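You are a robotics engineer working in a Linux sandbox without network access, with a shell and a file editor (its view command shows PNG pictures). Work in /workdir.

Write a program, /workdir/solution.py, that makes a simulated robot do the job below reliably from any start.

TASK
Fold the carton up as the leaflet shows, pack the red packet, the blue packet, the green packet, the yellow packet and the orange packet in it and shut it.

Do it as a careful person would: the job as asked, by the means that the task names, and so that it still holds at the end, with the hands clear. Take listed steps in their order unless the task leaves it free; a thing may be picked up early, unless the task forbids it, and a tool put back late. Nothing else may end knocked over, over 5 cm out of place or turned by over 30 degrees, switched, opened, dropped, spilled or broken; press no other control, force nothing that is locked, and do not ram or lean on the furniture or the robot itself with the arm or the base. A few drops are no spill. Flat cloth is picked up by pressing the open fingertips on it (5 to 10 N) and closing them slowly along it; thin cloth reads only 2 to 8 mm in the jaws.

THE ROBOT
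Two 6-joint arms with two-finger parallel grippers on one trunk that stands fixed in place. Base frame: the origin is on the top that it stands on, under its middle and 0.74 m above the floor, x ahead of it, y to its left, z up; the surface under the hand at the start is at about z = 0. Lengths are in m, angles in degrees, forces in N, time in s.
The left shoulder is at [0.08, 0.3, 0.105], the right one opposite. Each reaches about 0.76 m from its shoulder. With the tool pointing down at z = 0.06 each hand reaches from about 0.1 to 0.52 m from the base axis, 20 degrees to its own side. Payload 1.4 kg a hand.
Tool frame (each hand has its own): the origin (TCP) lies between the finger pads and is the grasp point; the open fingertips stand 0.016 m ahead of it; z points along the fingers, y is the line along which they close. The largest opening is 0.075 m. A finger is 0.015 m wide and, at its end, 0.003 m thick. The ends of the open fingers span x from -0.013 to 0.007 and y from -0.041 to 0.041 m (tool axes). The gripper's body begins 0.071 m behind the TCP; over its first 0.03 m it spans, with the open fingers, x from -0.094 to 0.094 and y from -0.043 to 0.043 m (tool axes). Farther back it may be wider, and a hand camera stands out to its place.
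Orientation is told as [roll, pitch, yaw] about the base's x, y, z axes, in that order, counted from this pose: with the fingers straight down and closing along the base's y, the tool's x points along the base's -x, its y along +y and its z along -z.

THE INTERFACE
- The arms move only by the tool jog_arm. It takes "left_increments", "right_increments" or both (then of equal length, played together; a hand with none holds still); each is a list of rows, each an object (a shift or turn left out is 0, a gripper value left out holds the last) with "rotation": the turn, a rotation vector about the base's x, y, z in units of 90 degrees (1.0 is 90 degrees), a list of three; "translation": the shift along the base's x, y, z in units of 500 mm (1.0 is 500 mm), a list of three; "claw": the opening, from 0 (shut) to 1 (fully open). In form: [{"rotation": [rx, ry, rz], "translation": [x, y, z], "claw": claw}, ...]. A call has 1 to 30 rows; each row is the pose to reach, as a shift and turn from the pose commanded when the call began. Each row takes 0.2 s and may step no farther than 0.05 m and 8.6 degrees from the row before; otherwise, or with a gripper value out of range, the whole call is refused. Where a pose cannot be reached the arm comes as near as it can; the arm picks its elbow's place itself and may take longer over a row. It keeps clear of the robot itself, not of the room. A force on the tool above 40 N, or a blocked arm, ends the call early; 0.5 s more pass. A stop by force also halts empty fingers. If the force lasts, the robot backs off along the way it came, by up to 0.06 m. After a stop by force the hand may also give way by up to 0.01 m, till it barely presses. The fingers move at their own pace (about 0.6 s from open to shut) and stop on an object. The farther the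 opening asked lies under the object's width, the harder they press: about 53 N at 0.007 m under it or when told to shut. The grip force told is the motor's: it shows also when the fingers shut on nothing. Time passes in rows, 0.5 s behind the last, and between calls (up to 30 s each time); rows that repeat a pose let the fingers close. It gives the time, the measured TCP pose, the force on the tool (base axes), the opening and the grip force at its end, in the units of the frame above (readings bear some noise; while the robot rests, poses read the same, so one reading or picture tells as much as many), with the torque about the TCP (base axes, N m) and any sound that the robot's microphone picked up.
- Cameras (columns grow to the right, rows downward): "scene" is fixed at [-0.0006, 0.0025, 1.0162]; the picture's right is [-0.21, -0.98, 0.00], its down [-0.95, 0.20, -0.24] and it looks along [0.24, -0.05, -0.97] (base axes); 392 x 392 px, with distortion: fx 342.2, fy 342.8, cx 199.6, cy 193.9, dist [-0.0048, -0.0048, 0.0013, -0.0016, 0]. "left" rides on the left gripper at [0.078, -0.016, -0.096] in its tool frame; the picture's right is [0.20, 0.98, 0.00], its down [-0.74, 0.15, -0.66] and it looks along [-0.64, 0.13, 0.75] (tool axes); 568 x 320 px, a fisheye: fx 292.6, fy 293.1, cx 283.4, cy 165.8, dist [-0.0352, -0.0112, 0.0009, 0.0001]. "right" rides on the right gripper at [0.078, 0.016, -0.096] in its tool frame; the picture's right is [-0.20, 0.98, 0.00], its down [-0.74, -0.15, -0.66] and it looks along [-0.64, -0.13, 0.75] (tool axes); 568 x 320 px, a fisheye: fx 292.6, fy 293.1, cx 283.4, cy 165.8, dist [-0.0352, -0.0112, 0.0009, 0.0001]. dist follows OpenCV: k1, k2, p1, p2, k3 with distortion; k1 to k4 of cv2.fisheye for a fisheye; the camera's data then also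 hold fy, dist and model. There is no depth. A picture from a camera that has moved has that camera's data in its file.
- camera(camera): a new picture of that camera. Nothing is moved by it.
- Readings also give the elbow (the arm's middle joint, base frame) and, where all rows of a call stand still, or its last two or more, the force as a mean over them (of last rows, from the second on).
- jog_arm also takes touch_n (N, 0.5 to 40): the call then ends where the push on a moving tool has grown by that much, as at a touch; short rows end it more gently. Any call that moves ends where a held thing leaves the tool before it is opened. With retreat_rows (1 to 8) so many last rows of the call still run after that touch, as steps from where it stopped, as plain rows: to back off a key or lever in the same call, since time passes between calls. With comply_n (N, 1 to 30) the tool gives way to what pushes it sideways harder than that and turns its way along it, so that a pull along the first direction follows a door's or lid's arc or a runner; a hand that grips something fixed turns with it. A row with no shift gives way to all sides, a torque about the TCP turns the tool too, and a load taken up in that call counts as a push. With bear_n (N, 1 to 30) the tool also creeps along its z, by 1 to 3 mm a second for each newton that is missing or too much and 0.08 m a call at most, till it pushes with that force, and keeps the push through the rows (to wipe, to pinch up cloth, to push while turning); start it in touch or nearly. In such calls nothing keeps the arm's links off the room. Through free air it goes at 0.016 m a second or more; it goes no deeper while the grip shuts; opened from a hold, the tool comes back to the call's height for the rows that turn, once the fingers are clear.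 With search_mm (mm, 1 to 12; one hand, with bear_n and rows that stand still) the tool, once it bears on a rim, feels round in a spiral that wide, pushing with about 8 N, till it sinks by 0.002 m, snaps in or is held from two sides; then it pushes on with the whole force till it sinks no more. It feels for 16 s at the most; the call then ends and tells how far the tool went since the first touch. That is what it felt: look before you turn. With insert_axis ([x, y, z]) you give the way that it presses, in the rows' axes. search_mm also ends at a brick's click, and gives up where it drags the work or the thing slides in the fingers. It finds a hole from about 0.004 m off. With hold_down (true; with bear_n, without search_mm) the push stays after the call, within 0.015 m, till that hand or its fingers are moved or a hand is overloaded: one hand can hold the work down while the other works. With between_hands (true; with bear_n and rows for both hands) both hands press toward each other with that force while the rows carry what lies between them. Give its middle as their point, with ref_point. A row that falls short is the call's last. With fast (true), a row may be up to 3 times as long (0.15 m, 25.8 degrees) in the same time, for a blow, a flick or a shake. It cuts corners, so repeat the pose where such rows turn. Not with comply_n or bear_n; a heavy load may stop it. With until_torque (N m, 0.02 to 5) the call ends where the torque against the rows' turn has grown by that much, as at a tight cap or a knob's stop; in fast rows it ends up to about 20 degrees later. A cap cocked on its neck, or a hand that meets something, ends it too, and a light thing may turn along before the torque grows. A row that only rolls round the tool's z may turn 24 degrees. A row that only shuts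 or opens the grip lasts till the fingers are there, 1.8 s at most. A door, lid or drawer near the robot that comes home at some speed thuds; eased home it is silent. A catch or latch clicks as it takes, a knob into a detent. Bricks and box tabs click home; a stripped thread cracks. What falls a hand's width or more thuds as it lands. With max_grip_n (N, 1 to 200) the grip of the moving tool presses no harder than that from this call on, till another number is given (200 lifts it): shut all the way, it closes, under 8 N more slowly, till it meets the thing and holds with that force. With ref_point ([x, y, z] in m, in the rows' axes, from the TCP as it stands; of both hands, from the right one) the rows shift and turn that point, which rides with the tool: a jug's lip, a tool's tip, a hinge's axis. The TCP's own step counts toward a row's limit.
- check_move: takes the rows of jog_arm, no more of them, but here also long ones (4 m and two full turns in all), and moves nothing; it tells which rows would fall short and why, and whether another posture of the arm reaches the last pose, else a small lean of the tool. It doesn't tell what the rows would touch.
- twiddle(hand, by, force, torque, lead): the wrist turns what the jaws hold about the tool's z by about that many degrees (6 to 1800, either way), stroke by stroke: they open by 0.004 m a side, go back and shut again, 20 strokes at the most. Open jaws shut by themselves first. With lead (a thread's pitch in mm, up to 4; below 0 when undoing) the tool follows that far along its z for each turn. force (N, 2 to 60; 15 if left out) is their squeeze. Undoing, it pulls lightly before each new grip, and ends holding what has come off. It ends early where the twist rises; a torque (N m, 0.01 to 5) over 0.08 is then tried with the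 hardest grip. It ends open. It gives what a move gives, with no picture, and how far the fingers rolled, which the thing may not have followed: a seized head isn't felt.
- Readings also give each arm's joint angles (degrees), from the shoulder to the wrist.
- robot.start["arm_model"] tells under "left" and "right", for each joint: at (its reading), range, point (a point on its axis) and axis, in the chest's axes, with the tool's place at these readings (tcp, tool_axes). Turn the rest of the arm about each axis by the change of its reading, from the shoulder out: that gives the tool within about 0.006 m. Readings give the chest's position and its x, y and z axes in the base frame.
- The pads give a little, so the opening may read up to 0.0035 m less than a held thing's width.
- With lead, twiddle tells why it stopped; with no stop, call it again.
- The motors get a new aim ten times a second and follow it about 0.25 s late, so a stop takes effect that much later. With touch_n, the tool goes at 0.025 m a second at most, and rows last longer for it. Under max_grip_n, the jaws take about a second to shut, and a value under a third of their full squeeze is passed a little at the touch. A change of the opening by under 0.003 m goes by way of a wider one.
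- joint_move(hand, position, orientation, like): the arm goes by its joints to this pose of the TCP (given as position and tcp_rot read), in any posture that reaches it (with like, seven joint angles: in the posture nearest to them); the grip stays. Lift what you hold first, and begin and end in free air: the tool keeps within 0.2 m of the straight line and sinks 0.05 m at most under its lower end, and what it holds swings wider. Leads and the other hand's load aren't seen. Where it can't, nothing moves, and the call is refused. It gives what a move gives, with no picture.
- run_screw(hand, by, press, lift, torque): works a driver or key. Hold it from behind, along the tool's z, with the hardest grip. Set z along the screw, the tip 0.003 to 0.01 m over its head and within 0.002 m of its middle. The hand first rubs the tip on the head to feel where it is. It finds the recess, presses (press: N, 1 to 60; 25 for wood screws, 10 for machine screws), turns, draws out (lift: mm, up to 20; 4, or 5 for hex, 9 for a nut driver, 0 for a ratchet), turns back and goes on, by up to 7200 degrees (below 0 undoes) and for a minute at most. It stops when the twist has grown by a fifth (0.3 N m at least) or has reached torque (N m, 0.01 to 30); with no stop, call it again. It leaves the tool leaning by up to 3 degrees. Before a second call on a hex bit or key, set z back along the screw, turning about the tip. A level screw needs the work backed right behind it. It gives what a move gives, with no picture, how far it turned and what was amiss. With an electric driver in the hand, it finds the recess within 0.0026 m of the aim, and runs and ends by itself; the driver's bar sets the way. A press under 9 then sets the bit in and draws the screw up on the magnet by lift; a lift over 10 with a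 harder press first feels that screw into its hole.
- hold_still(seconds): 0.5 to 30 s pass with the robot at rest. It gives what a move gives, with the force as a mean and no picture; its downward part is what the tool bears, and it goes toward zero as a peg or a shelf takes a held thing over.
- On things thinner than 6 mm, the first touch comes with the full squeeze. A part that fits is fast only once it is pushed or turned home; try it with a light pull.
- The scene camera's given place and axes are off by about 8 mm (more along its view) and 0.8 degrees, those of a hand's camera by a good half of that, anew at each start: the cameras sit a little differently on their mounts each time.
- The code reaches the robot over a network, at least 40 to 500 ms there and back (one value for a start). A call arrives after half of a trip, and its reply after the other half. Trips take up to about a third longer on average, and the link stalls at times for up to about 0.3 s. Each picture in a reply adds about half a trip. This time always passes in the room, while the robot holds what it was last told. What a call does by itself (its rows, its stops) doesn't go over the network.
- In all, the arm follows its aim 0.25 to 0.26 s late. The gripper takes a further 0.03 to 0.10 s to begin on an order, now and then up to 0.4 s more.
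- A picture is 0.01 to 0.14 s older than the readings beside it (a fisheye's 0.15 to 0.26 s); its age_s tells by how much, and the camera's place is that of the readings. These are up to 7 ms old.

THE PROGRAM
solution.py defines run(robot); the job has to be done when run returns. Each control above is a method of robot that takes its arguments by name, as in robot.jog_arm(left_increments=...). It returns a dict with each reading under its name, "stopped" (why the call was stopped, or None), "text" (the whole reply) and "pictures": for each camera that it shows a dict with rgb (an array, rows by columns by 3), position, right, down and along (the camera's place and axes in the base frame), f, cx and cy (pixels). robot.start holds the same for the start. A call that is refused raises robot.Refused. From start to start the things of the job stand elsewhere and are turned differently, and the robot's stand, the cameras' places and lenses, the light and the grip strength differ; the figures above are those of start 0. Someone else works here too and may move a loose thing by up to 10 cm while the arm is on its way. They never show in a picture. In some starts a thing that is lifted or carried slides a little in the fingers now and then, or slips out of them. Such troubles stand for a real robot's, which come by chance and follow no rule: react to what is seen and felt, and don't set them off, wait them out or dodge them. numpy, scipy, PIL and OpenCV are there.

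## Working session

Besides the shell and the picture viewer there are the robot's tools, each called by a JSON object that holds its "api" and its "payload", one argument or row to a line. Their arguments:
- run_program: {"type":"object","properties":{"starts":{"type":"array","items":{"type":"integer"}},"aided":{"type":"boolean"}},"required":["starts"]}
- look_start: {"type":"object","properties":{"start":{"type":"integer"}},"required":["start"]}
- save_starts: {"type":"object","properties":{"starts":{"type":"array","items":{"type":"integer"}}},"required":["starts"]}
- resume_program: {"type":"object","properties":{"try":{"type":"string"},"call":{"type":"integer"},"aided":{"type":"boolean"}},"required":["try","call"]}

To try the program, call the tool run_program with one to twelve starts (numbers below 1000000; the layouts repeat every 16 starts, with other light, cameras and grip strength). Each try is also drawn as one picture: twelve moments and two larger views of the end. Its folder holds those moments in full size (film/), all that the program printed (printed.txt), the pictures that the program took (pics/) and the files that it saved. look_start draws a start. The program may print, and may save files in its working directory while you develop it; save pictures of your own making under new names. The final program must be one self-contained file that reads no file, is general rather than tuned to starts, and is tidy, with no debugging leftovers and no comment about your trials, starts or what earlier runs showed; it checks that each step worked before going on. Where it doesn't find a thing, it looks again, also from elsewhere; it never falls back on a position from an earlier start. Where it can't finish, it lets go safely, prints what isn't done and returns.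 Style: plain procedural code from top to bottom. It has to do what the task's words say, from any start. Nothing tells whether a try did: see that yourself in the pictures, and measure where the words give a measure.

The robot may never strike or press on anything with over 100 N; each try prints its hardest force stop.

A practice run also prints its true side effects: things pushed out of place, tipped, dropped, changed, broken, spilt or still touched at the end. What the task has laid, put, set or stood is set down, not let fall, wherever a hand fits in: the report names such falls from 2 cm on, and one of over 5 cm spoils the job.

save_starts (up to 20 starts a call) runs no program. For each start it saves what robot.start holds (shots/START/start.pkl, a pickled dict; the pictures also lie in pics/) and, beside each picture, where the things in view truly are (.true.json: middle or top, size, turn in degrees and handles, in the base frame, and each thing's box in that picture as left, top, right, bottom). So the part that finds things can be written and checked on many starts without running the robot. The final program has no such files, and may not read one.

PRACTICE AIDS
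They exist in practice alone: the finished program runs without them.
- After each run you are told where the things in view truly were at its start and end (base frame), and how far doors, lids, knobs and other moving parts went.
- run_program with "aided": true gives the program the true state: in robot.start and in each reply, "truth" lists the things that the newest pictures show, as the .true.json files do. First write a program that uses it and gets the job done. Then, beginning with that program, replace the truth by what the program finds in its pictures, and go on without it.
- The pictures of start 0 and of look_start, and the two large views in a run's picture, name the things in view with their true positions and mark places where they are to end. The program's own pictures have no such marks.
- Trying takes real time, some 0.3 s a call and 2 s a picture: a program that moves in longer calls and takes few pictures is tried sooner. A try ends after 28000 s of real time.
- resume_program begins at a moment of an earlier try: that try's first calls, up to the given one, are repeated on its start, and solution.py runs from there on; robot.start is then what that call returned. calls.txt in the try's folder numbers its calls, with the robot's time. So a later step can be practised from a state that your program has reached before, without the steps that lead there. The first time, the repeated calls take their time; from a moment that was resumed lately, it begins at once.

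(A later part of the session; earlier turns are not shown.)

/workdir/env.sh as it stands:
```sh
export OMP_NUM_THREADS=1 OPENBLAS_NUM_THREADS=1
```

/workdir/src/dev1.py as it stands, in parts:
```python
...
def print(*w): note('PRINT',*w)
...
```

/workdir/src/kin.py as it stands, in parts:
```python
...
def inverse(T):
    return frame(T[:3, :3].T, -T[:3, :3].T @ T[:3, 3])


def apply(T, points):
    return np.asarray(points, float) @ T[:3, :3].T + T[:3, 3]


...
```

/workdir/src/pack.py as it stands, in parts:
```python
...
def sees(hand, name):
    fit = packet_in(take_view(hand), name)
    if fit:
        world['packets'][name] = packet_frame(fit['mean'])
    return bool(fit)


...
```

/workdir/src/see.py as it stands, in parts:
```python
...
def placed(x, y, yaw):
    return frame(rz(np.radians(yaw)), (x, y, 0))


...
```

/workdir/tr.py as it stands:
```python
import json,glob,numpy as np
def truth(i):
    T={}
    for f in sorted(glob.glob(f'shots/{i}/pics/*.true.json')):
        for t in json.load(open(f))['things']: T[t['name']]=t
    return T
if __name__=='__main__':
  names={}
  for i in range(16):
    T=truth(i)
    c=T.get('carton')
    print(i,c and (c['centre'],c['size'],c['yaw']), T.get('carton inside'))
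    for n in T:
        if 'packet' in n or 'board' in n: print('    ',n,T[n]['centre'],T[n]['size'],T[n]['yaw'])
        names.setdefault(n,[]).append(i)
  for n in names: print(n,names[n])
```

{"api": "run_program", "payload": {
  "starts": [1,2,3,7,8,9,10,12],
  "aided": true
}}

```text
start 1: the program ran to its end; ended at 778 s after 320 calls; force stops 0; side effects: none; picture: runs/061_start1/film.png
truly, at the start (base frame, m): carton middle [0.185, -0.067, 0.002], turned -95.0 degrees; red packet middle [0.277, 0.331, 0.019], turned 22.0 degrees; carton inside top [0.187, -0.067, 0.003], turned -95.0 degrees; blue packet middle [0.242, 0.258, 0.018], turned 22.0 degrees; green packet middle [0.318, 0.229, 0.019], turned 22.0 degrees; yellow packet middle [0.325, -0.398, 0.018], turned 168.0 degrees; orange packet middle [0.302, -0.312, 0.018], turned 168.0 degrees; right order board middle [0.314, -0.355, 0.005], turned 78.0 degrees; carton right lid wing middle [0.351, -0.19, 0.002], turned to 0.0 degrees (shut 90.0, open 0.0); left order board middle [0.27, 0.269, 0.005], turned -68.0 degrees; carton right back ear middle [0.263, -0.193, 0.002], turned to 0.0 degrees (shut 90.0, open 0.0); carton lid flap middle [0.437, -0.089, 0.002], turned to 0.0 degrees (shut 90.0, open 0.0); carton lid middle [0.358, -0.082, 0.002], turned to -0.0 degrees (shut 90.0, open 0.0); carton right side middle [0.175, -0.185, 0.002], turned to 0.0 degrees (shut 90.0, open 0.0); carton leaflet middle [0.573, 0.071, 0.133], turned -97.0 degrees; carton back wall middle [0.274, -0.074, 0.002], turned to -0.0 degrees (shut 90.0, open 0.0)
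truly, at the end (base frame, m): carton wall top middle [0.264, 0.087, 0.047], turned to 81.9 degrees (shut 90.0, open 0.0); carton front wall middle [0.263, 0.091, 0.024], turned to 89.4 degrees (shut 90.0, open 0.0); carton inner wall middle [0.264, 0.083, 0.025], turned to 97.1 degrees (shut 90.0, open 0.0); right order board middle [0.314, -0.355, 0.005], turned 78.0 degrees; carton lid middle [0.27, 0.017, 0.043], turned to 95.5 degrees (shut 90.0, open 0.0); carton right side middle [0.174, 0.015, 0.024], turned to 89.7 degrees (shut 90.0, open 0.0); carton right lid wing middle [0.178, 0.01, 0.026], turned to 88.9 degrees (shut 90.0, open 0.0); left order board middle [0.27, 0.269, 0.005], turned -68.0 degrees; carton left side middle [0.366, 0.034, 0.024], turned to 90.3 degrees (shut 90.0, open 0.0); carton back wall middle [0.276, -0.043, 0.024], turned to 87.4 degrees (shut 90.0, open 0.0); carton leaflet middle [0.573, 0.071, 0.133], turned -97.0 degrees
truly, parts that move: carton right lid wing turns from 90 (shut) to 0 (open) degrees: 0 at the start, 0 to 155.9 on the way, 88.9 at the end; carton right back ear turns from 90 (shut) to 0 (open) degrees: 0 at the start, -27.9 to 152.7 on the way, 89.7 at the end; carton lid flap turns from 90 (shut) to 0 (open) degrees: 0 at the start, -19.6 to 112.8 on the way, 84.1 at the end; carton lid turns from 90 (shut) to 0 (open) degrees: -0 at the start, -0.6 to 95.5 on the way, 95.5 at the end; carton right side turns from 90 (shut) to 0 (open) degrees: 0 at the start, 0 to 146.7 on the way, 89.7 at the end; carton back wall turns from 90 (shut) to 0 (open) degrees: -0 at the start, -1 to 90.6 on the way, 87.4 at the end; carton left side turns from 90 (shut) to 0 (open) degrees: 0 at the start, 0 to 147.9 on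 the way, 90.3 at the end; carton left back ear turns from 90 (shut) to 0 (open) degrees: 0 at the start, -33 to 152.2 on the way, 89.5 at the end

start 2: the program ran to its end; ended at 900 s after 347 calls; force stops 0; side effects: none; picture: runs/061_start2/film.png
truly, at the start (base frame, m): carton middle [0.186, -0.055, 0.002], turned -77.0 degrees; red packet middle [0.377, 0.264, 0.019], turned -55.0 degrees; blue packet middle [0.298, 0.282, 0.018], turned -55.0 degrees; green packet middle [0.287, 0.201, 0.019], turned -55.0 degrees; yellow packet middle [0.268, -0.389, 0.018], turned 110.0 degrees; orange packet middle [0.33, -0.324, 0.018], turned 110.0 degrees; left order board middle [0.315, 0.257, 0.005], turned -145.0 degrees; right order board middle [0.299, -0.357, 0.005], turned 20.0 degrees; carton right lid wing middle [0.382, -0.122, 0.002], turned to 0.0 degrees (shut 90.0, open 0.0); carton right back ear middle [0.299, -0.152, 0.002], turned to 0.0 degrees (shut 90.0, open 0.0); carton left lid wing middle [0.334, 0.09, 0.002], turned to 0.0 degrees (shut 90.0, open 0.0); carton right side middle [0.212, -0.171, 0.002], turned to 0.0 degrees (shut 90.0, open 0.0); carton leaflet middle [0.577, -0.096, 0.133], turned -92.0 degrees; carton left back ear middle [0.246, 0.08, 0.002], turned to 0.0 degrees (shut 90.0, open 0.0); orange t-shirt middle [0.411, 0.579, 0.035], its own corners (two of the hem, then the upper outer ends) [[0.383, 0.545, 0.006], [0.394, 0.603, 0.005], [0.379, 0.665, 0.005], [0.448, 0.531, 0.005]], the middle of its top edge [0.427, 0.635, 0.026], 20% lying open; carton lid middle [0.355, -0.017, 0.002], turned to -0.0 degrees (shut 90.0, open 0.0)
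truly, at the end (base frame, m): carton wall top middle [0.258, 0.084, 0.047], turned to 80.6 degrees (shut 90.0, open 0.0); carton front wall middle [0.258, 0.087, 0.024], turned to 89.4 degrees (shut 90.0, open 0.0); carton inner wall middle [0.259, 0.08, 0.026], turned to 98.4 degrees (shut 90.0, open 0.0); right order board middle [0.299, -0.357, 0.005], turned 20.0 degrees; carton lid middle [0.268, 0.014, 0.044], turned to 95.1 degrees (shut 90.0, open 0.0); carton right side middle [0.171, 0.007, 0.024], turned to 89.7 degrees (shut 90.0, open 0.0); carton right lid wing middle [0.176, 0.003, 0.027], turned to 87.6 degrees (shut 90.0, open 0.0); left order board middle [0.315, 0.257, 0.005], turned -145.0 degrees; carton left side middle [0.362, 0.034, 0.024], turned to 89.9 degrees (shut 90.0, open 0.0); carton back wall middle [0.276, -0.046, 0.024], turned to 87.4 degrees (shut 90.0, open 0.0); carton leaflet middle [0.577, -0.096, 0.133], turned -92.0 degrees
truly, parts that move: carton right lid wing turns from 90 (shut) to 0 (open) degrees: 0 at the start, 0 to 151 on the way, 87.6 at the end; carton right back ear turns from 90 (shut) to 0 (open) degrees: 0 at the start, -35 to 151 on the way, 89.4 at the end; carton left lid wing turns from 90 (shut) to 0 (open) degrees: 0 at the start, 0 to 157.7 on the way, 91 at the end; carton right side turns from 90 (shut) to 0 (open) degrees: 0 at the start, 0 to 148.4 on the way, 89.7 at the end; carton left back ear turns from 90 (shut) to 0 (open) degrees: 0 at the start, -28.8 to 152.7 on the way, 89.5 at the end; carton lid turns from 90 (shut) to 0 (open) degrees: -0 at the start, -0.5 to 95.1 on the way, 95.1 at the end; carton left side turns from 90 (shut) to 0 (open) degrees: 0 at the start, 0 to 146.9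 on the way, 89.9 at the end; carton left front ear turns from 90 (shut) to 0 (open) degrees: -0 at the start, -28.8 to 151.9 on the way, 89.6 at the end

start 3: the program ran to its end; ended at 790 s after 327 calls; force stops 0; side effects: none; picture: runs/061_start3/film.png
truly, at the start (base frame, m): carton middle [0.185, 0.024, 0.002], turned -78.0 degrees; red packet middle [0.404, 0.298, 0.019], turned -106.0 degrees; blue packet middle [0.368, 0.371, 0.018], turned -106.0 degrees; green packet middle [0.298, 0.329, 0.019], turned -106.0 degrees; yellow packet middle [0.288, -0.279, 0.018], turned -33.0 degrees; orange packet middle [0.277, -0.368, 0.018], turned -33.0 degrees; left order board middle [0.36, 0.342, 0.005], turned 164.0 degrees; right order board middle [0.282, -0.324, 0.005], turned -123.0 degrees; carton left lid wing middle [0.334, 0.167, 0.002], turned to 0.0 degrees (shut 90.0, open 0.0); carton left back ear middle [0.247, 0.159, 0.002], turned to 0.0 degrees (shut 90.0, open 0.0); carton lid flap middle [0.432, 0.076, 0.002], turned to 0.0 degrees (shut 90.0, open 0.0); carton lid middle [0.354, 0.06, 0.002], turned to -0.0 degrees (shut 90.0, open 0.0); carton right back ear middle [0.296, -0.074, 0.002], turned to 0.0 degrees (shut 90.0, open 0.0); carton right lid wing middle [0.379, -0.046, 0.002], turned to 0.0 degrees (shut 90.0, open 0.0); carton right side middle [0.209, -0.093, 0.002], turned to 0.0 degrees (shut 90.0, open 0.0); carton back wall middle [0.272, 0.042, 0.002], turned to -0.0 degrees (shut 90.0, open 0.0)
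truly, at the end (base frame, m): carton wall top middle [0.268, 0.08, 0.047], turned to 81.1 degrees (shut 90.0, open 0.0); carton front wall middle [0.268, 0.083, 0.024], turned to 89.4 degrees (shut 90.0, open 0.0); carton inner wall middle [0.269, 0.076, 0.025], turned to 97.9 degrees (shut 90.0, open 0.0); right order board middle [0.283, -0.324, 0.005], turned -123.0 degrees; carton lid middle [0.276, 0.01, 0.043], turned to 95.7 degrees (shut 90.0, open 0.0); carton right side middle [0.179, 0.007, 0.024], turned to 89.7 degrees (shut 90.0, open 0.0); carton right lid wing middle [0.184, 0.002, 0.026], turned to 88.7 degrees (shut 90.0, open 0.0); carton left side middle [0.371, 0.027, 0.024], turned to 90.0 degrees (shut 90.0, open 0.0); carton back wall middle [0.282, -0.051, 0.024], turned to 87.4 degrees (shut 90.0, open 0.0); left order board middle [0.36, 0.342, 0.005], turned 164.0 degrees; carton leaflet middle [0.635, -0.063, 0.133], turned -95.0 degrees
truly, parts that move: carton left lid wing turns from 90 (shut) to 0 (open) degrees: 0 at the start, 0 to 157.5 on the way, 90.5 at the end; carton left back ear turns from 90 (shut) to 0 (open) degrees: 0 at the start, -29.4 to 152.5 on the way, 89.4 at the end; carton lid flap turns from 90 (shut) to 0 (open) degrees: 0 at the start, -18.6 to 113.9 on the way, 83.9 at the end; carton lid turns from 90 (shut) to 0 (open) degrees: -0 at the start, -0.5 to 95.7 on the way, 95.7 at the end; carton right back ear turns from 90 (shut) to 0 (open) degrees: 0 at the start, -39.1 to 151.3 on the way, 89.7 at the end; carton right lid wing turns from 90 (shut) to 0 (open) degrees: 0 at the start, 0 to 154.9 on the way, 88.7 at the end; carton right side turns from 90 (shut) to 0 (open) degrees: 0 at the start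, 0 to 149.4 on the way, 89.7 at the end; carton back wall turns from 90 (shut) to 0 (open) degrees: -0 at the start, -1 to 90.6 on the way, 87.4 at the end

start 7: the program ran to its end; ended at 793 s after 332 calls; force stops 0; side effects: none; picture: runs/061_start7/film.png
truly, at the start (base frame, m): carton middle [0.213, -0.088, 0.002], turned -56.0 degrees; red packet middle [0.311, 0.195, 0.019], turned -168.0 degrees; carton inside top [0.214, -0.087, 0.003], turned -56.0 degrees; blue packet middle [0.358, 0.261, 0.018], turned -168.0 degrees; green packet middle [0.288, 0.303, 0.019], turned -168.0 degrees; yellow packet middle [0.37, -0.449, 0.018], turned -115.0 degrees; orange packet middle [0.281, -0.452, 0.018], turned -115.0 degrees; left order board middle [0.329, 0.255, 0.005], turned 102.0 degrees; right order board middle [0.326, -0.451, 0.005], turned 155.0 degrees; carton left lid wing middle [0.299, 0.1, 0.002], turned to 0.0 degrees (shut 90.0, open 0.0); carton lid flap middle [0.423, 0.053, 0.002], turned to 0.0 degrees (shut 90.0, open 0.0); carton right front ear middle [0.203, -0.238, 0.002], turned to -0.0 degrees (shut 90.0, open 0.0); orange t-shirt middle [0.411, 0.579, 0.035], its own corners (two of the hem, then the upper outer ends) [[0.383, 0.545, 0.006], [0.394, 0.603, 0.005], [0.379, 0.665, 0.005], [0.448, 0.531, 0.005]], the middle of its top edge [0.427, 0.635, 0.026], 20% lying open; blue washing tub middle [0.4, 0.58, 0.035], turned -90.0 degrees; carton lid middle [0.357, 0.008, 0.002], turned to -0.0 degrees (shut 90.0, open 0.0); carton left back ear middle [0.22, 0.06, 0.002], turned to 0.0 degrees (shut 90.0, open 0.0)
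truly, at the end (base frame, m): carton wall top middle [0.265, 0.083, 0.047], turned to 81.3 degrees (shut 90.0, open 0.0); carton front wall middle [0.264, 0.087, 0.024], turned to 89.4 degrees (shut 90.0, open 0.0); carton inner wall middle [0.265, 0.08, 0.025], turned to 97.7 degrees (shut 90.0, open 0.0); carton lid middle [0.274, 0.013, 0.043], turned to 95.7 degrees (shut 90.0, open 0.0); carton right side middle [0.177, 0.007, 0.024], turned to 89.8 degrees (shut 90.0, open 0.0); carton right lid wing middle [0.183, 0.003, 0.026], turned to 89.6 degrees (shut 90.0, open 0.0); left order board middle [0.329, 0.255, 0.005], turned 102.0 degrees; right order board middle [0.326, -0.451, 0.005], turned 155.0 degrees; carton left side middle [0.369, 0.033, 0.024], turned to 90.1 degrees (shut 90.0, open 0.0); carton back wall middle [0.282, -0.047, 0.024], turned to 87.4 degrees (shut 90.0, open 0.0); carton leaflet middle [0.63, -0.1, 0.133], turned -94.0 degrees
truly, parts that move: carton left lid wing turns from 90 (shut) to 0 (open) degrees: 0 at the start, 0 to 159 on the way, 91.2 at the end; carton lid flap turns from 90 (shut) to 0 (open) degrees: 0 at the start, -19.5 to 112.9 on the way, 83.9 at the end; carton right front ear turns from 90 (shut) to 0 (open) degrees: -0 at the start, -32.2 to 153.1 on the way, 89.6 at the end; carton lid turns from 90 (shut) to 0 (open) degrees: -0 at the start, -0.7 to 95.7 on the way, 95.7 at the end; carton left back ear turns from 90 (shut) to 0 (open) degrees: 0 at the start, -34.7 to 152.7 on the way, 89.4 at the end; carton left side turns from 90 (shut) to 0 (open) degrees: 0 at the start, 0 to 148.4 on the way, 90.1 at the end; carton right side turns from 90 (shut) to 0 (open) degrees: 0 at the start, 0 to 147.7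 on the way, 89.8 at the end; carton back wall turns from 90 (shut) to 0 (open) degrees: -0 at the start, -0.8 to 90.6 on the way, 87.4 at the end

start 8: the program ran to its end; ended at 852 s after 331 calls; force stops 0; side effects: none; picture: runs/061_start8/film.png
truly, at the start (base frame, m): carton middle [0.154, 0.001, 0.002], turned -99.0 degrees; red packet middle [0.332, 0.318, 0.019], turned -132.0 degrees; carton inside top [0.156, 0.001, 0.003], turned -99.0 degrees; blue packet middle [0.332, 0.399, 0.018], turned -132.0 degrees; green packet middle [0.251, 0.392, 0.019], turned -132.0 degrees; yellow packet middle [0.356, -0.241, 0.018], turned -30.0 degrees; orange packet middle [0.35, -0.33, 0.018], turned -30.0 degrees; right order board middle [0.353, -0.285, 0.005], turned -120.0 degrees; left order board middle [0.312, 0.377, 0.005], turned 138.0 degrees; carton right lid wing middle [0.31, -0.135, 0.002], turned to 0.0 degrees (shut 90.0, open 0.0); carton left lid wing middle [0.346, 0.08, 0.002], turned to 0.0 degrees (shut 90.0, open 0.0); carton left back ear middle [0.261, 0.104, 0.002], turned to 0.0 degrees (shut 90.0, open 0.0); carton right back ear middle [0.222, -0.131, 0.002], turned to 0.0 degrees (shut 90.0, open 0.0); carton leaflet middle [0.61, 0.114, 0.133], turned -101.0 degrees; carton lid flap middle [0.404, -0.04, 0.002], turned to 0.0 degrees (shut 90.0, open 0.0); carton lid middle [0.325, -0.027, 0.002], turned to -0.0 degrees (shut 90.0, open 0.0)
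truly, at the end (base frame, m): carton wall top middle [0.262, 0.086, 0.047], turned to 81.4 degrees (shut 90.0, open 0.0); carton front wall middle [0.262, 0.089, 0.024], turned to 89.4 degrees (shut 90.0, open 0.0); carton inner wall middle [0.263, 0.082, 0.025], turned to 97.6 degrees (shut 90.0, open 0.0); carton lid middle [0.27, 0.015, 0.044], turned to 94.9 degrees (shut 90.0, open 0.0); right order board middle [0.353, -0.285, 0.005], turned -120.0 degrees; carton right side middle [0.173, 0.012, 0.024], turned to 89.7 degrees (shut 90.0, open 0.0); carton right lid wing middle [0.178, 0.008, 0.027], turned to 89.5 degrees (shut 90.0, open 0.0); carton left side middle [0.365, 0.033, 0.024], turned to 90.2 degrees (shut 90.0, open 0.0); carton back wall middle [0.276, -0.045, 0.024], turned to 87.3 degrees (shut 90.0, open 0.0); left order board middle [0.312, 0.377, 0.005], turned 138.0 degrees; carton leaflet middle [0.61, 0.114, 0.133], turned -101.0 degrees
truly, parts that move: carton right lid wing turns from 90 (shut) to 0 (open) degrees: 0 at the start, 0 to 155.1 on the way, 89.5 at the end; carton left lid wing turns from 90 (shut) to 0 (open) degrees: 0 at the start, 0 to 157.4 on the way, 90.7 at the end; carton left back ear turns from 90 (shut) to 0 (open) degrees: 0 at the start, -32.5 to 152.1 on the way, 89.5 at the end; carton right back ear turns from 90 (shut) to 0 (open) degrees: 0 at the start, -29.1 to 153.2 on the way, 89.4 at the end; carton lid flap turns from 90 (shut) to 0 (open) degrees: 0 at the start, -17.1 to 117.2 on the way, 84.7 at the end; carton lid turns from 90 (shut) to 0 (open) degrees: -0 at the start, -0.5 to 94.9 on the way, 94.9 at the end; carton left side turns from 90 (shut) to 0 (open) degrees: 0 at the start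, 0 to 147.8 on the way, 90.2 at the end; carton left front ear turns from 90 (shut) to 0 (open) degrees: -0 at the start, -32.6 to 153.2 on the way, 89.6 at the end

start 9: the program ran to its end; ended at 842 s after 335 calls; force stops 0; side effects: none; picture: runs/061_start9/film.png
truly, at the start (base frame, m): carton middle [0.186, 0.096, 0.002], turned -120.0 degrees; red packet middle [0.124, 0.522, 0.019], turned 98.0 degrees; blue packet middle [0.187, 0.471, 0.018], turned 98.0 degrees; green packet middle [0.232, 0.538, 0.019], turned 98.0 degrees; yellow packet middle [0.326, -0.287, 0.018], turned 130.0 degrees; orange packet middle [0.361, -0.204, 0.018], turned 130.0 degrees; right order board middle [0.344, -0.246, 0.005], turned 40.0 degrees; carton left back ear middle [0.322, 0.156, 0.002], turned to 0.0 degrees (shut 90.0, open 0.0); carton leaflet middle [0.616, 0.262, 0.133], turned -82.0 degrees; carton left side middle [0.245, 0.2, 0.002], turned to 0.0 degrees (shut 90.0, open 0.0); carton left lid wing middle [0.393, 0.104, 0.002], turned to 0.0 degrees (shut 90.0, open 0.0); carton left front ear middle [0.165, 0.245, 0.002], turned to -0.0 degrees (shut 90.0, open 0.0); carton right lid wing middle [0.286, -0.085, 0.002], turned to 0.0 degrees (shut 90.0, open 0.0); carton lid flap middle [0.406, -0.028, 0.002], turned to 0.0 degrees (shut 90.0, open 0.0); carton back wall middle [0.264, 0.052, 0.002], turned to -0.0 degrees (shut 90.0, open 0.0); carton lid middle [0.337, 0.011, 0.002], turned to -0.0 degrees (shut 90.0, open 0.0)
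truly, at the end (base frame, m): carton wall top middle [0.265, 0.091, 0.047], turned to 82.6 degrees (shut 90.0, open 0.0); carton front wall middle [0.265, 0.095, 0.024], turned to 89.4 degrees (shut 90.0, open 0.0); carton inner wall middle [0.265, 0.087, 0.025], turned to 96.6 degrees (shut 90.0, open 0.0); carton lid middle [0.272, 0.021, 0.044], turned to 95.1 degrees (shut 90.0, open 0.0); carton right side middle [0.175, 0.019, 0.024], turned to 89.6 degrees (shut 90.0, open 0.0); carton right lid wing middle [0.18, 0.014, 0.027], turned to 89.4 degrees (shut 90.0, open 0.0); right order board middle [0.347, -0.249, 0.005], turned 39.0 degrees; carton left side middle [0.367, 0.037, 0.024], turned to 90.4 degrees (shut 90.0, open 0.0); carton back wall middle [0.278, -0.039, 0.024], turned to 87.4 degrees (shut 90.0, open 0.0); left order board middle [0.182, 0.501, 0.005], turned 8.0 degrees; carton leaflet middle [0.616, 0.262, 0.133], turned -82.0 degrees
truly, parts that move: carton left back ear turns from 90 (shut) to 0 (open) degrees: 0 at the start, -63.1 to 153.4 on the way, 89.4 at the end; carton left side turns from 90 (shut) to 0 (open) degrees: 0 at the start, 0 to 156 on the way, 90.4 at the end; carton left lid wing turns from 90 (shut) to 0 (open) degrees: 0 at the start, 0 to 159.1 on the way, 90.7 at the end; carton left front ear turns from 90 (shut) to 0 (open) degrees: -0 at the start, -63.1 to 153.7 on the way, 89.6 at the end; carton right lid wing turns from 90 (shut) to 0 (open) degrees: 0 at the start, 0 to 157 on the way, 89.4 at the end; carton lid flap turns from 90 (shut) to 0 (open) degrees: 0 at the start, -18.9 to 112.2 on the way, 84.4 at the end; carton back wall turns from 90 (shut) to 0 (open) degrees: -0 at the start, -1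 to 90.6 on the way, 87.4 at the end; carton lid turns from 90 (shut) to 0 (open) degrees: -0 at the start, -0.7 to 95.1 on the way, 95.1 at the end

start 10: the program ran to its end; ended at 837 s after 371 calls; force stops 1, the hardest at 40 N; side effects: none; picture: runs/061_start10/film.png
truly, at the start (base frame, m): carton middle [0.19, 0.017, 0.002], turned -77.0 degrees; red packet middle [0.299, 0.302, 0.019], turned -140.0 degrees; carton inside top [0.192, 0.017, 0.003], turned -77.0 degrees; blue packet middle [0.31, 0.382, 0.018], turned -140.0 degrees; green packet middle [0.229, 0.386, 0.019], turned -140.0 degrees; yellow packet middle [0.305, -0.281, 0.018], turned 91.0 degrees; orange packet middle [0.384, -0.239, 0.018], turned 91.0 degrees; right order board middle [0.345, -0.26, 0.005], turned 1.0 degrees; left order board middle [0.287, 0.363, 0.005], turned 130.0 degrees; carton left lid wing middle [0.338, 0.161, 0.002], turned to 0.0 degrees (shut 90.0, open 0.0); carton left back ear middle [0.251, 0.152, 0.002], turned to 0.0 degrees (shut 90.0, open 0.0); carton leaflet middle [0.594, 0.134, 0.133], turned -74.0 degrees; carton lid flap middle [0.437, 0.072, 0.002], turned to 0.0 degrees (shut 90.0, open 0.0); carton right back ear middle [0.303, -0.08, 0.002], turned to 0.0 degrees (shut 90.0, open 0.0); carton lid middle [0.359, 0.054, 0.002], turned to -0.0 degrees (shut 90.0, open 0.0); carton right lid wing middle [0.386, -0.051, 0.002], turned to 0.0 degrees (shut 90.0, open 0.0)
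truly, at the end (base frame, m): carton wall top middle [0.263, 0.085, 0.047], turned to 81.9 degrees (shut 90.0, open 0.0); carton front wall middle [0.263, 0.088, 0.024], turned to 89.4 degrees (shut 90.0, open 0.0); carton inner wall middle [0.263, 0.081, 0.025], turned to 97.1 degrees (shut 90.0, open 0.0); right order board middle [0.345, -0.261, 0.005], turned 2.0 degrees; carton lid middle [0.271, 0.015, 0.043], turned to 95.7 degrees (shut 90.0, open 0.0); carton right side middle [0.174, 0.011, 0.024], turned to 89.8 degrees (shut 90.0, open 0.0); carton right lid wing middle [0.179, 0.006, 0.026], turned to 88.4 degrees (shut 90.0, open 0.0); carton left side middle [0.366, 0.033, 0.024], turned to 90.6 degrees (shut 90.0, open 0.0); carton back wall middle [0.278, -0.046, 0.024], turned to 87.4 degrees (shut 90.0, open 0.0); left order board middle [0.287, 0.363, 0.005], turned 130.0 degrees; carton leaflet middle [0.594, 0.134, 0.133], turned -74.0 degrees
truly, parts that move: carton left lid wing turns from 90 (shut) to 0 (open) degrees: 0 at the start, 0 to 157.9 on the way, 90.4 at the end; carton left back ear turns from 90 (shut) to 0 (open) degrees: 0 at the start, -46.7 to 151.6 on the way, 89.4 at the end; carton lid flap turns from 90 (shut) to 0 (open) degrees: 0 at the start, -18.9 to 117.1 on the way, 83.9 at the end; carton right back ear turns from 90 (shut) to 0 (open) degrees: 0 at the start, -34 to 153.3 on the way, 89.6 at the end; carton lid turns from 90 (shut) to 0 (open) degrees: -0 at the start, -1.3 to 95.7 on the way, 95.7 at the end; carton right lid wing turns from 90 (shut) to 0 (open) degrees: 0 at the start, 0 to 154.9 on the way, 88.4 at the end; carton left side turns from 90 (shut) to 0 (open) degrees: 0 at the start, 0 to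 151.3 on the way, 90.6 at the end; carton back wall turns from 90 (shut) to 0 (open) degrees: -0 at the start, -0.8 to 90.6 on the way, 87.4 at the end

start 12: the program ran to its end; ended at 1066 s after 408 calls; force stops 0; side effects: none; picture: runs/061_start12/film.png
truly, at the start (base frame, m): carton middle [0.163, 0.011, 0.002], turned -101.0 degrees; red packet middle [0.307, 0.41, 0.019], turned -23.0 degrees; blue packet middle [0.231, 0.383, 0.018], turned -23.0 degrees; green packet middle [0.264, 0.309, 0.019], turned -23.0 degrees; yellow packet middle [0.248, -0.343, 0.018], turned 118.0 degrees; orange packet middle [0.299, -0.27, 0.018], turned 118.0 degrees; right order board middle [0.273, -0.306, 0.005], turned 28.0 degrees; left order board middle [0.258, 0.371, 0.005], turned -113.0 degrees; carton right lid wing middle [0.317, -0.128, 0.002], turned to 0.0 degrees (shut 90.0, open 0.0); carton left lid wing middle [0.356, 0.085, 0.002], turned to 0.0 degrees (shut 90.0, open 0.0); carton left back ear middle [0.272, 0.111, 0.002], turned to 0.0 degrees (shut 90.0, open 0.0); carton right back ear middle [0.229, -0.122, 0.002], turned to 0.0 degrees (shut 90.0, open 0.0); carton lid flap middle [0.412, -0.035, 0.002], turned to 0.0 degrees (shut 90.0, open 0.0); carton left side middle [0.185, 0.128, 0.002], turned to 0.0 degrees (shut 90.0, open 0.0); carton leaflet middle [0.562, -0.045, 0.133], turned -100.0 degrees; carton lid middle [0.334, -0.021, 0.002], turned to -0.0 degrees (shut 90.0, open 0.0)
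truly, at the end (base frame, m): carton wall top middle [0.268, 0.081, 0.047], turned to 80.1 degrees (shut 90.0, open 0.0); right order board middle [0.273, -0.306, 0.005], turned 28.0 degrees; carton front wall middle [0.267, 0.084, 0.024], turned to 89.4 degrees (shut 90.0, open 0.0); carton inner wall middle [0.268, 0.077, 0.026], turned to 98.8 degrees (shut 90.0, open 0.0); carton lid flap middle [0.268, 0.073, 0.024], turned to 84.8 degrees (shut 90.0, open 0.0); carton lid middle [0.275, 0.011, 0.044], turned to 94.9 degrees (shut 90.0, open 0.0); carton right side middle [0.178, 0.008, 0.024], turned to 89.6 degrees (shut 90.0, open 0.0); carton right lid wing middle [0.183, 0.003, 0.027], turned to 88.3 degrees (shut 90.0, open 0.0); carton left side middle [0.37, 0.028, 0.024], turned to 89.6 degrees (shut 90.0, open 0.0); carton back wall middle [0.281, -0.049, 0.024], turned to 87.3 degrees (shut 90.0, open 0.0); left order board middle [0.258, 0.371, 0.005], turned -113.0 degrees; carton leaflet middle [0.563, -0.045, 0.133], turned -100.0 degrees
truly, parts that move: carton right lid wing turns from 90 (shut) to 0 (open) degrees: 0 at the start, 0 to 153.3 on the way, 88.3 at the end; carton left lid wing turns from 90 (shut) to 0 (open) degrees: 0 at the start, 0 to 155.7 on the way, 89.8 at the end; carton left back ear turns from 90 (shut) to 0 (open) degrees: 0 at the start, -27.9 to 151 on the way, 89.6 at the end; carton right back ear turns from 90 (shut) to 0 (open) degrees: 0 at the start, -27.6 to 153.5 on the way, 89.7 at the end; carton lid flap turns from 90 (shut) to 0 (open) degrees: 0 at the start, -17.7 to 130.6 on the way, 84.8 at the end; carton left side turns from 90 (shut) to 0 (open) degrees: 0 at the start, 0 to 146.7 on the way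, 89.6 at the end; carton lid turns from 90 (shut) to 0 (open) degrees: -0 at the start, -0.4 to 94.9 on the way, 94.9 at the end; carton back wall turns from 90 (shut) to 0 (open) degrees: -0 at the start, -0.9 to 90.6 on the way, 87.3 at the end
```

```bash
cd /workdir; cat > br2.sh <<'E'
for r in runs/$1_*; do echo "${r#runs/}:"; grep -E "PRINT|TROUBLE|LOST| ! " $r/notes.txt | grep -v "click" | cut -c1-${2:-120} | head -${3:-8}; grep LOOK $r/notes.txt | tail -1; done
E
sh br2.sh 061
```

```text
061_start1:
319 LOOK l 0.54 267,21,-84 err -3,-3,0 B=86 L=89(-7) RW=95(+7) 4s
061_start10:
   ! 98 jog_arm stopped in row 12 (right hand): the force on the tool passed its limit at 40 N (the readings are from af
PRINT folding the left back ear: stopped in row 12 (right hand): the force on the tool passed its limit at 40 N (the rea
   ! 130 jog_arm right hand out of reach, row 13 (row 13: the arm would meet the robot's body
   ! 133 jog_arm right hand out of reach, row 1 (row 1: the arm would meet the robot's body
   ! 136 jog_arm right hand out of reach, row 1 (row 1: the arm would meet the robot's body
   ! 139 jog_arm right hand out of reach, row 1 (row 1: the arm would meet the robot's body
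PRINT folding the right front ear: a pose was out of reach
   ! 178 jog_arm stopped in row 10 (left hand): the held thing left the tool
370 LOOK l 0.57 266,19,-84 err -4,-3,-1 B=84 L=92(-4) RW=94(+6) 4s
061_start12:
   ! 39 jog_arm left hand out of reach, row 2 (row 2: the arm would meet the other arm
PRINT raising the left side wall: the finger stuck under the wall
   ! 153 jog_arm stopped in row 13 (left hand): the held thing left the tool
   ! 163 jog_arm stopped in row 23 (left hand): the held thing left the tool
   ! 166 jog_arm stopped in row 4 (right hand): the arm was blocked
PRINT locking the front wall: stopped in row 4 (right hand): the arm was blocked; the commanded pose is now the measured
   ! 178 jog_arm stopped in row 7 (left hand): the held thing left the tool
   ! 179 joint_move stopped (left hand): the held thing left the tool
407 LOOK l 0.59 268,19,-84 err -6,1,0 B=85 L=93(-2) 3s
061_start2:
   ! 121 jog_arm right hand out of reach, row 21 (row 21: the arm would meet the robot's body
   ! 123 jog_arm right hand out of reach, row 1 (row 1: the arm would meet the robot's body
   ! 125 jog_arm right hand out of reach, row 1 (row 1: the arm would meet the robot's body
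   ! 127 jog_arm right hand out of reach, row 1 (row 1: the arm would meet the robot's body
PRINT folding the right front ear: a pose was out of reach
   ! 159 jog_arm stopped in row 7 (left hand): the held thing left the tool
   ! 164 jog_arm stopped in row 6 (left hand): the held thing left the tool
342 LOOK l 0.50 270,24,-82 err 3,3,0 B=84 L=95(-1) 3s
061_start3:
   ! 147 jog_arm stopped in row 11 (left hand): the held thing left the tool
326 LOOK l 0.59 267,18,-84 err -8,1,0 B=86 L=90(-6) 4s
061_start7:
331 LOOK l 0.58 268,19,-83 err -5,-1,-1 B=84 L=92(-4) RW=95(+6) 3s
061_start8:
330 LOOK l 0.55 268,20,-84 err -1,-2,0 B=84 L=92(-3) 3s
061_start9:
   ! 151 jog_arm stopped in row 4 (left hand): the held thing left the tool
   ! 154 jog_arm stopped in row 3 (left hand): the held thing left the tool
   ! 155 joint_move stopped (left hand): the held thing left the tool
334 LOOK l 0.60 268,25,-85 err -3,-3,-1 B=84 L=91(-4) RB=84(-6) 3s
```

```bash
cd /workdir && . ./env.sh; cat > t46.py <<'E'
from dev import *
import re
for r in sorted(glob.glob(f'runs/{sys.argv[1]}_*')):
    S={};sees=[];last=None
    for line in open(r+'/notes.txt'):
        w=line.split()
        if w[1]=='SEES': sees.append(w);continue
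        if w[1] in('LOOK',) or w[0] in('!','PRINT'): continue
        S.update(dict(x.split('=') for x in line.split('|')[0].split() if '=' in x))
        if w[1]=='turn_tray': last=dict(S)
    if not last: continue
    b=np.array(eval(last['box']));B=inverse(placed(b[0],b[1],b[3]))
    print(r[5:],*['%s%s'%(k[0],apply(B,eval(last[k])[:3]).round().astype(int).tolist()) for k in 'red blu gre yel ora'.split()],*['%s=%s'%(k,S.get(k)) for k in 'LF RF LB RB'.split()],'sees',len(sees),'z',[int(w[7].split(',')[2]) for w in sees if len(w)>7 and int(w[4])>18][:12])
E
python3 t46.py 061
```

```text
061_start1 r[-6, 75, 13] b[-2, 44, 12] g[-4, 4, 13] y[-1, -26, 12] o[-3, -65, 12] LF=90 RF=90 LB=90 RB=90 sees 15 z [-6, -5, -6, 0, -3, -2, -7, -7, -2, -1, -4, -3]
061_start10 r[-1, 76, 13] b[-3, 38, 12] g[-4, 4, 13] y[-1, -24, 12] o[0, -63, 12] LF=90 RF=90 LB=89 RB=90 sees 18 z [-7, -8, -1, -3, -3, -6, -6, -9, -11, -2, -9, 2]
061_start12 r[0, 68, 13] b[2, 34, 12] g[0, 5, 13] y[3, -23, 12] o[0, -63, 12] LF=90 RF=90 LB=90 RB=90 sees 15 z [-5, -7, 2, -1, -2, -10, -6, -8, -3, -8, -3, -6]
061_start2 r[-4, 56, 17] b[-3, 28, 12] g[-6, 1, 13] y[0, -27, 12] o[2, -62, 12] LF=90 RF=90 LB=90 RB=89 sees 16 z [-5, -8, -1, 0, -3, 10, -2, -2, -5, 1]
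061_start3 r[1, 60, 13] b[-4, 26, 12] g[-7, 1, 17] y[11, -23, 12] o[-2, -65, 12] LF=90 RF=90 LB=89 RB=90 sees 16 z [-3, -4, 2, -1, -3, -6, -4, 6, -1, -2, -10, 1]
061_start7 r[-1, 62, 13] b[0, 31, 12] g[-1, 4, 13] y[-2, -26, 12] o[-7, -65, 12] LF=90 RF=90 LB=89 RB=90 sees 16 z [-5, -7, 0, -2, 1, -4, -5, -10, 3]
061_start8 r[-6, 76, 13] b[-4, 43, 12] g[-4, 1, 13] y[3, -24, 12] o[-1, -64, 12] LF=90 RF=90 LB=90 RB=89 sees 16 z [-5, -7, 2, -2, 0, -4, -4, -7, -2, -2, -13, -3]
061_start9 r[2, 69, 13] b[1, 37, 12] g[-2, 0, 13] y[-2, -28, 12] o[2, -66, 12] LF=90 RF=90 LB=89 RB=90 sees 17 z [-2, 4, 2, 1, -4, -4, -3]
```

```bash
cd /workdir && d(){ awk -v A=$2 -v B=$3 '{n=($1=="!")?$2:$1} n+0>=A&&n+0<=B' runs/$1/notes.txt | cut -c1-${4:-175}; }; d 061_start10 84 101; echo; d 061_start12 34 62; echo; d 061_start12 152 190
```

```text
84 lift_side RS=62 | r -5,-78,27 e-2,10,-3 f-3,-9,1 w75/0
85 lift_side RS=65 | r -5,-77,28 e-2,10,-3 f-3,-8,1 w75/0
86 lift_side RS=67 | r -6,-76,27 e-2,10,-4 f-2,-9,1 w75/1
87 rest RS=68
88 lift_side RS=37 | l -5,41,-1 e-3,8,-6 f0,0,20 w0/44 | r -6,-114,24 e-1,1,0 f2,4,0 w75/0
89 fold_side | r -5,-110,27 e-1,-1,-1 f-2,-3,-1 w75/0
90 fold_side RS=99 | r 3,-65,64 e6,4,2 f-1,-6,-3 w75/1
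91 fold_side box=181,23,1,1,0 RB=-19 RF=-19 RS=144 | r 1,-40,48 e4,-1,3 f1,-9,16 w75/0
92 rest RB=-34 RF=-34 RS=148
93 fold_side box=181,23,2,1,0 RB=-15 RF=-15 RS=85 | l 1,29,69 e3,-4,4 f1,0,-1 w0/44 | r -5,-61,88 e-2,0,0 f-1,2,-2 w75/0
96 LOOK r 0.73 180,23,0 err -1,0,-1 RS=87(+2) RF=-16(-1) RB=-15(+0) 5s
97 fold_ear | l 96,108,22 e-3,2,-2 f2,0,2 w45/0 | r -7,-46,4 e-5,-4,-1 f-1,0,14 w0/44
   ! 98 jog_arm stopped in row 12 (right hand): the force on the tool passed its limit at 40 N (the readings are from after the stop)
100 fold_ear box=171,27,2,-4,0 LB=38 LS=89 RF=-14 RS=84 | l 86,72,25 e0,0,0 f0,0,0 w4/2
101 let_go box=166,22,2,-5,0 LB=21 LS=87 | l 93,78,90 e4,-1,5 f0,-1,-2 w19/0

34 LOOK r 0.82 180,-12,1 err -7,-1,0 0s
35 lift_side | l -14,115,3 e-6,6,-1 f1,1,10 w75/0 | r -11,-44,-1 e-5,-7,-6 f2,1,16 w0/45
36 lift_side LS=12 | l -6,96,10 e1,-5,-5 f-3,21,-1 w75/1 | r -10,-42,1 e-3,-5,-4 f0,-9,20 w0/45
37 lift_side | l -6,95,10 e2,-4,-7 f-2,22,-2 w75/0
38 lift_side LS=13 | l -6,95,10 e2,-3,-9 f-3,22,-1 w75/0
   ! 39 jog_arm left hand out of reach, row 2 (row 2: the arm would meet the other arm
42 lift_side LS=0 | l 22,1,40 e30,-96,19 f-1,3,0 w75/0
43 rest
44 lift_side | l -12,111,17 e-4,-4,1 f3,-5,1 w75/0 | r -12,-45,-2 e-6,-7,-7 f2,1,18 w0/45
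45 lift_side | l -13,116,3 e-6,7,-1 f2,0,11 w75/0 | r -12,-45,-2 e-5,-7,-7 f2,0,18 w0/45
47 lift_side | l 10,28,29 e17,-65,4 f-1,4,-2 w75/0 | r -10,-42,1 e-4,-5,-4 f2,-3,19 w0/45
48 rest
49 lift_side | l -11,109,25 e-3,-2,1 f2,-3,0 w75/0 | r -11,-44,-1 e-5,-6,-6 f2,0,18 w0/45
50 fold_side | l -8,110,27 e-1,4,-2 f-3,7,2 w75/0
51 fold_side | l -2,48,79 e5,-18,18 f-1,3,-2 w75/0
52 let_go | l -2,47,85 e0,0,0 f1,0,-3 w75/0
53 let_go box=188,-13,2,1,0 | r -9,-39,86 e4,3,1 f0,0,-2 w15/0
56 LOOK l 0.74 183,-14,1 err -5,-1,0 LS=2(+2) LF=0(+0) LB=0(+0) 4s
57 lift_side box=188,-12,2,1,0 | l -12,115,3 e-6,6,-1 f1,0,11 w75/0 | r -8,-44,-1 e-3,-7,-6 f0,0,18 w0/45
58 lift_side box=188,-13,2,1,0 LS=12 | l -4,96,10 e2,-5,-5 f-4,21,-1 w75/2 | r -8,-41,1 e-2,-5,-4 f1,-9,19 w0/45
59 lift_side LS=15 | l -5,95,11 e2,-4,-6 f-3,21,-2 w75/2
60 lift_side LS=16 | l -4,95,12 e2,-4,-7 f-2,20,-2 w75/2
61 lift_side LS=18 | l -5,95,13 e1,-3,-7 f-3,21,-1 w75/1
62 lift_side LS=21 | l -5,94,14 e1,-2,-8 f-3,20,-1 w75/2

152 crease_top box=241,-8,1,267,0 B=6 L=5 RF=87 ora=300,-270,18,118,0 | l -104,39,18 e0,-1,2 f-1,-3,0 w26/0 | r 59,-27,-3 e7,-5,-8 f-2,2,15 w0/46
   ! 153 jog_arm stopped in row 13 (left hand): the held thing left the tool
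156 crease_top box=241,-7,1,267,0 F=21 I=11 T=72 | l -103,42,21 e8,3,7 f-3,-1,4 w22/2
157 rest box=241,-8,1,267,0
158 crease_top box=241,-7,5,267,3 B=2 F=19 I=1 L=2 T=40 | l -124,40,77 e0,0,0 f1,0,-2 w30/0 | r 49,-19,70 e-4,3,5 f1,1,-3 w0/45
161 LOOK l 0.57 237,-9,-92 err -4,-2,1 F=15(-4) T=37(-3) L=-5(-8) 4s
162 roll_front box=246,-1,1,269,0 B=6 F=20 L=4 | l -131,40,39 e0,-1,1 f-1,0,2 w0/43 | r 63,-30,-6 e7,-5,-11 f-2,0,21 w0/45
   ! 163 jog_arm stopped in row 23 (left hand): the held thing left the tool
   ! 166 jog_arm stopped in row 4 (right hand): the arm was blocked
168 roll_front box=246,-1,2,269,0 F=90 I=33 LF=90 LS=90 RS=90 T=98 ora=300,-271,18,118,0 | l -45,41,23 e0,0,0 f0,0,1 w37/2
169 let_go F=52 I=16 LF=89 LS=85 RS=85 T=57 ora=300,-271,18,119,0 | l -42,45,88 e4,4,3 f1,1,-2 w52/0
170 let_go box=246,-3,5,269,3 B=2 F=51 LF=88 ora=300,-272,18,119,0 | r 52,-27,90 e-2,-1,5 f-1,0,-3 w15/0
173 LOOK l 0.58 240,-4,-90 err -6,-1,1 F=48(-3) T=39(-18) I=39(+23) L=-5(-7) 6s
174 roll_front box=248,-1,1,270,0 B=6 RF=88 ora=300,-272,18,119,1 | l -81,38,69 e-2,-3,-2 f0,-1,3 w0/45 | r 58,-29,-5 e7,-6,-10 f-3,2,20 w0/41
175 roll_front F=54 LF=89 ora=300,-272,18,119,0 | l -70,34,13 e-13,-6,-9 f-2,1,2 w37/1
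176 rest
177 latch_front box=248,-12,7,268,3 F=58 I=13 LF=85 T=50 ora=300,-273,18,119,0 | l -75,33,16 e-9,-5,-4 f-3,-3,-1 w28/1 | r 271,21,160 e-1,0,0 f-2,0,-3 w0/42
   ! 178 jog_arm stopped in row 7 (left hand): the held thing left the tool
   ! 179 joint_move stopped (left hand): the held thing left the tool
181 latch_front box=250,-9,3,268,2 F=78 I=8 LB=87 LS=70 T=36 ora=300,-274,18,120,0 | l -74,34,21 e-6,-2,2 f3,1,2 w15/13
   ! 182 jog_arm stopped in row 6 (left hand): the held thing left the tool
   ! 185 jog_arm stopped in row 4 (left hand): the held thing left the tool
188 latch_front box=252,-5,4,270,2 F=89 LF=89 LS=64 RF=89 T=0 ora=300,-275,18,120,0 | l -63,37,24 e1,1,0 f2,3,1 w5/28
189 latch_front box=251,-8,2,269,0 F=86 LF=88 LS=67 T=10 | l -68,31,17 e1,-5,-5 f-1,-1,15 w10/21
190 latch_front box=250,-2,3,-90,1 F=89 I=9 LF=89 T=1 ora=301,-276,18,119,0 | l -64,34,20 e-2,-4,-4 f3,2,0 w5/41
```

```bash
cd /workdir && cat > d.sh <<'E'
awk -v A=$2 -v B=$3 '{n=($1=="!")?$2:$1} n+0>=A&&n+0<=B' runs/$1/notes.txt | cut -c1-${4:-175}
E
awk '/SEES red/&&!f{f=1} f&&c++<27' runs/061_start2/notes.txt | grep -v hover | cut -c1-140; echo; awk '/SEES yellow/&&!f{f=1} f&&c++<14' runs/061_start3/notes.txt | grep -v hover| cut -c1-170
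```

```text
222 SEES red 0.84 16 385,262,6,0,0,123,-1 err 8,-2,-13,-2
224 SEES red 0.93 39 380,261,14,0,0,124,0 err 3,-3,-5,-1
225 pack | l 182,282,13 e0,0,0 f0,0,2 w53/0
226 pack red=376,263,19,-55,0 | l 181,282,12 e0,0,-1 f1,0,3 w26/25
227 carry red=379,261,73,-55,1 | l 183,281,67 e1,-1,-1 f0,0,-2 w26/26
228 carry red=200,38,73,0,0 | l 3,59,69 e-2,-3,1 f-2,4,-1 w26/26
230 LOOK l 0.59 198,-20,0 err 0,1,0 1s
234 carry red=199,40,45,0,1 | l 4,61,41 e2,-2,1 f2,-3,-1 w26/25
235 carry red=197,48,14,0,1 | l 2,69,9 e-1,1,0 f-1,0,3 w26/24
236 pack box=198,-15,2,0,0 red=197,46,13,-2,0 | l 2,62,8 e-1,0,-1 f-1,0,3 w32/0
237 pack | l 5,61,76 e3,-1,1 f0,-1,-2 w32/0
239 SEES red 0.88 32 204,47,5,0,-1,178,0 err 7,1,-8,0
241 SEES blue 0.90 15 298,283,18,0,0,124,1 err 0,1,0,-1
243 SEES blue 0.94 38 303,285,17,0,0,124,1 err 5,3,-1,-1
245 pack | l 105,300,17 e1,0,0 f-4,1,0 w52/0
246 pack blu=300,283,18,-54,0 | l 106,300,16 e2,-1,-1 f-3,1,0 w25/24
247 carry blu=300,282,70,-54,0 | l 105,299,68 e0,-1,2 f0,1,-3 w25/23
248 carry blu=199,7,64,1,0 | l 2,24,64 e0,0,-2 f-1,4,-1 w25/24
250 LOOK l 0.64 200,-13,0 err 2,2,0 1s
253 carry blu=199,15,38,1,1 | l 3,30,38 e-1,0,0 f-2,3,-1 w25/23
254 carry box=197,-7,2,-1,0 red=195,45,18,1,80 blu=195,18,12,1,0 | l 1,25,11 e-4,-4,4 f1,-3,10 w25/24
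255 pack red=195,50,17,1,90 | l -1,25,12 e-5,-4,5 f0,0,-1 w31/0
256 pack | l 2,26,75 e-2,-3,2 f0,-1,-2 w31/0

264 SEES yellow 0.81 18 280,-282,13,0,0,153,-1 err -6,3,-5,0
266 SEES yellow 0.77 21 309,-325,17,0,0,154,0 err -12,12,-1,1
267 pack yel=321,-337,18,-27,0 | r 109,-363,16 e0,-2,0 f1,1,1 w53/0
268 pack yel=322,-335,18,-28,0 | r 108,-363,14 e-1,-2,-2 f1,0,5 w23/22
269 carry yel=323,-335,69,-28,0 | r 108,-362,66 e-1,-1,0 f1,-1,-2 w23/21
270 carry yel=208,-2,67,-2,1 | r -10,-35,65 e-3,1,-1 f-3,-4,-2 w23/22
272 LOOK r 0.66 192,38,0 err -8,2,0 1s
274 carry yel=208,-3,40,-1,1 | r -6,-37,37 e0,0,-1 f1,4,1 w23/22
275 carry gre=193,29,17,-179,90 yel=210,0,12,-1,1 | r -6,-32,9 e0,-2,2 f2,0,6 w23/22
276 pack red=202,97,13,-180,0 gre=193,37,17,-178,90 yel=210,0,12,-1,0 | r -6,-31,5 e0,0,-2 f1,0,2 w29/0
277 pack yel=211,2,12,-1,0 | r -6,-30,73 e0,0,0 f1,0,-3 w29/0
279 SEES yellow 0.73 21 202,2,10,1,0,179,0 err -9,0,-2,0
```

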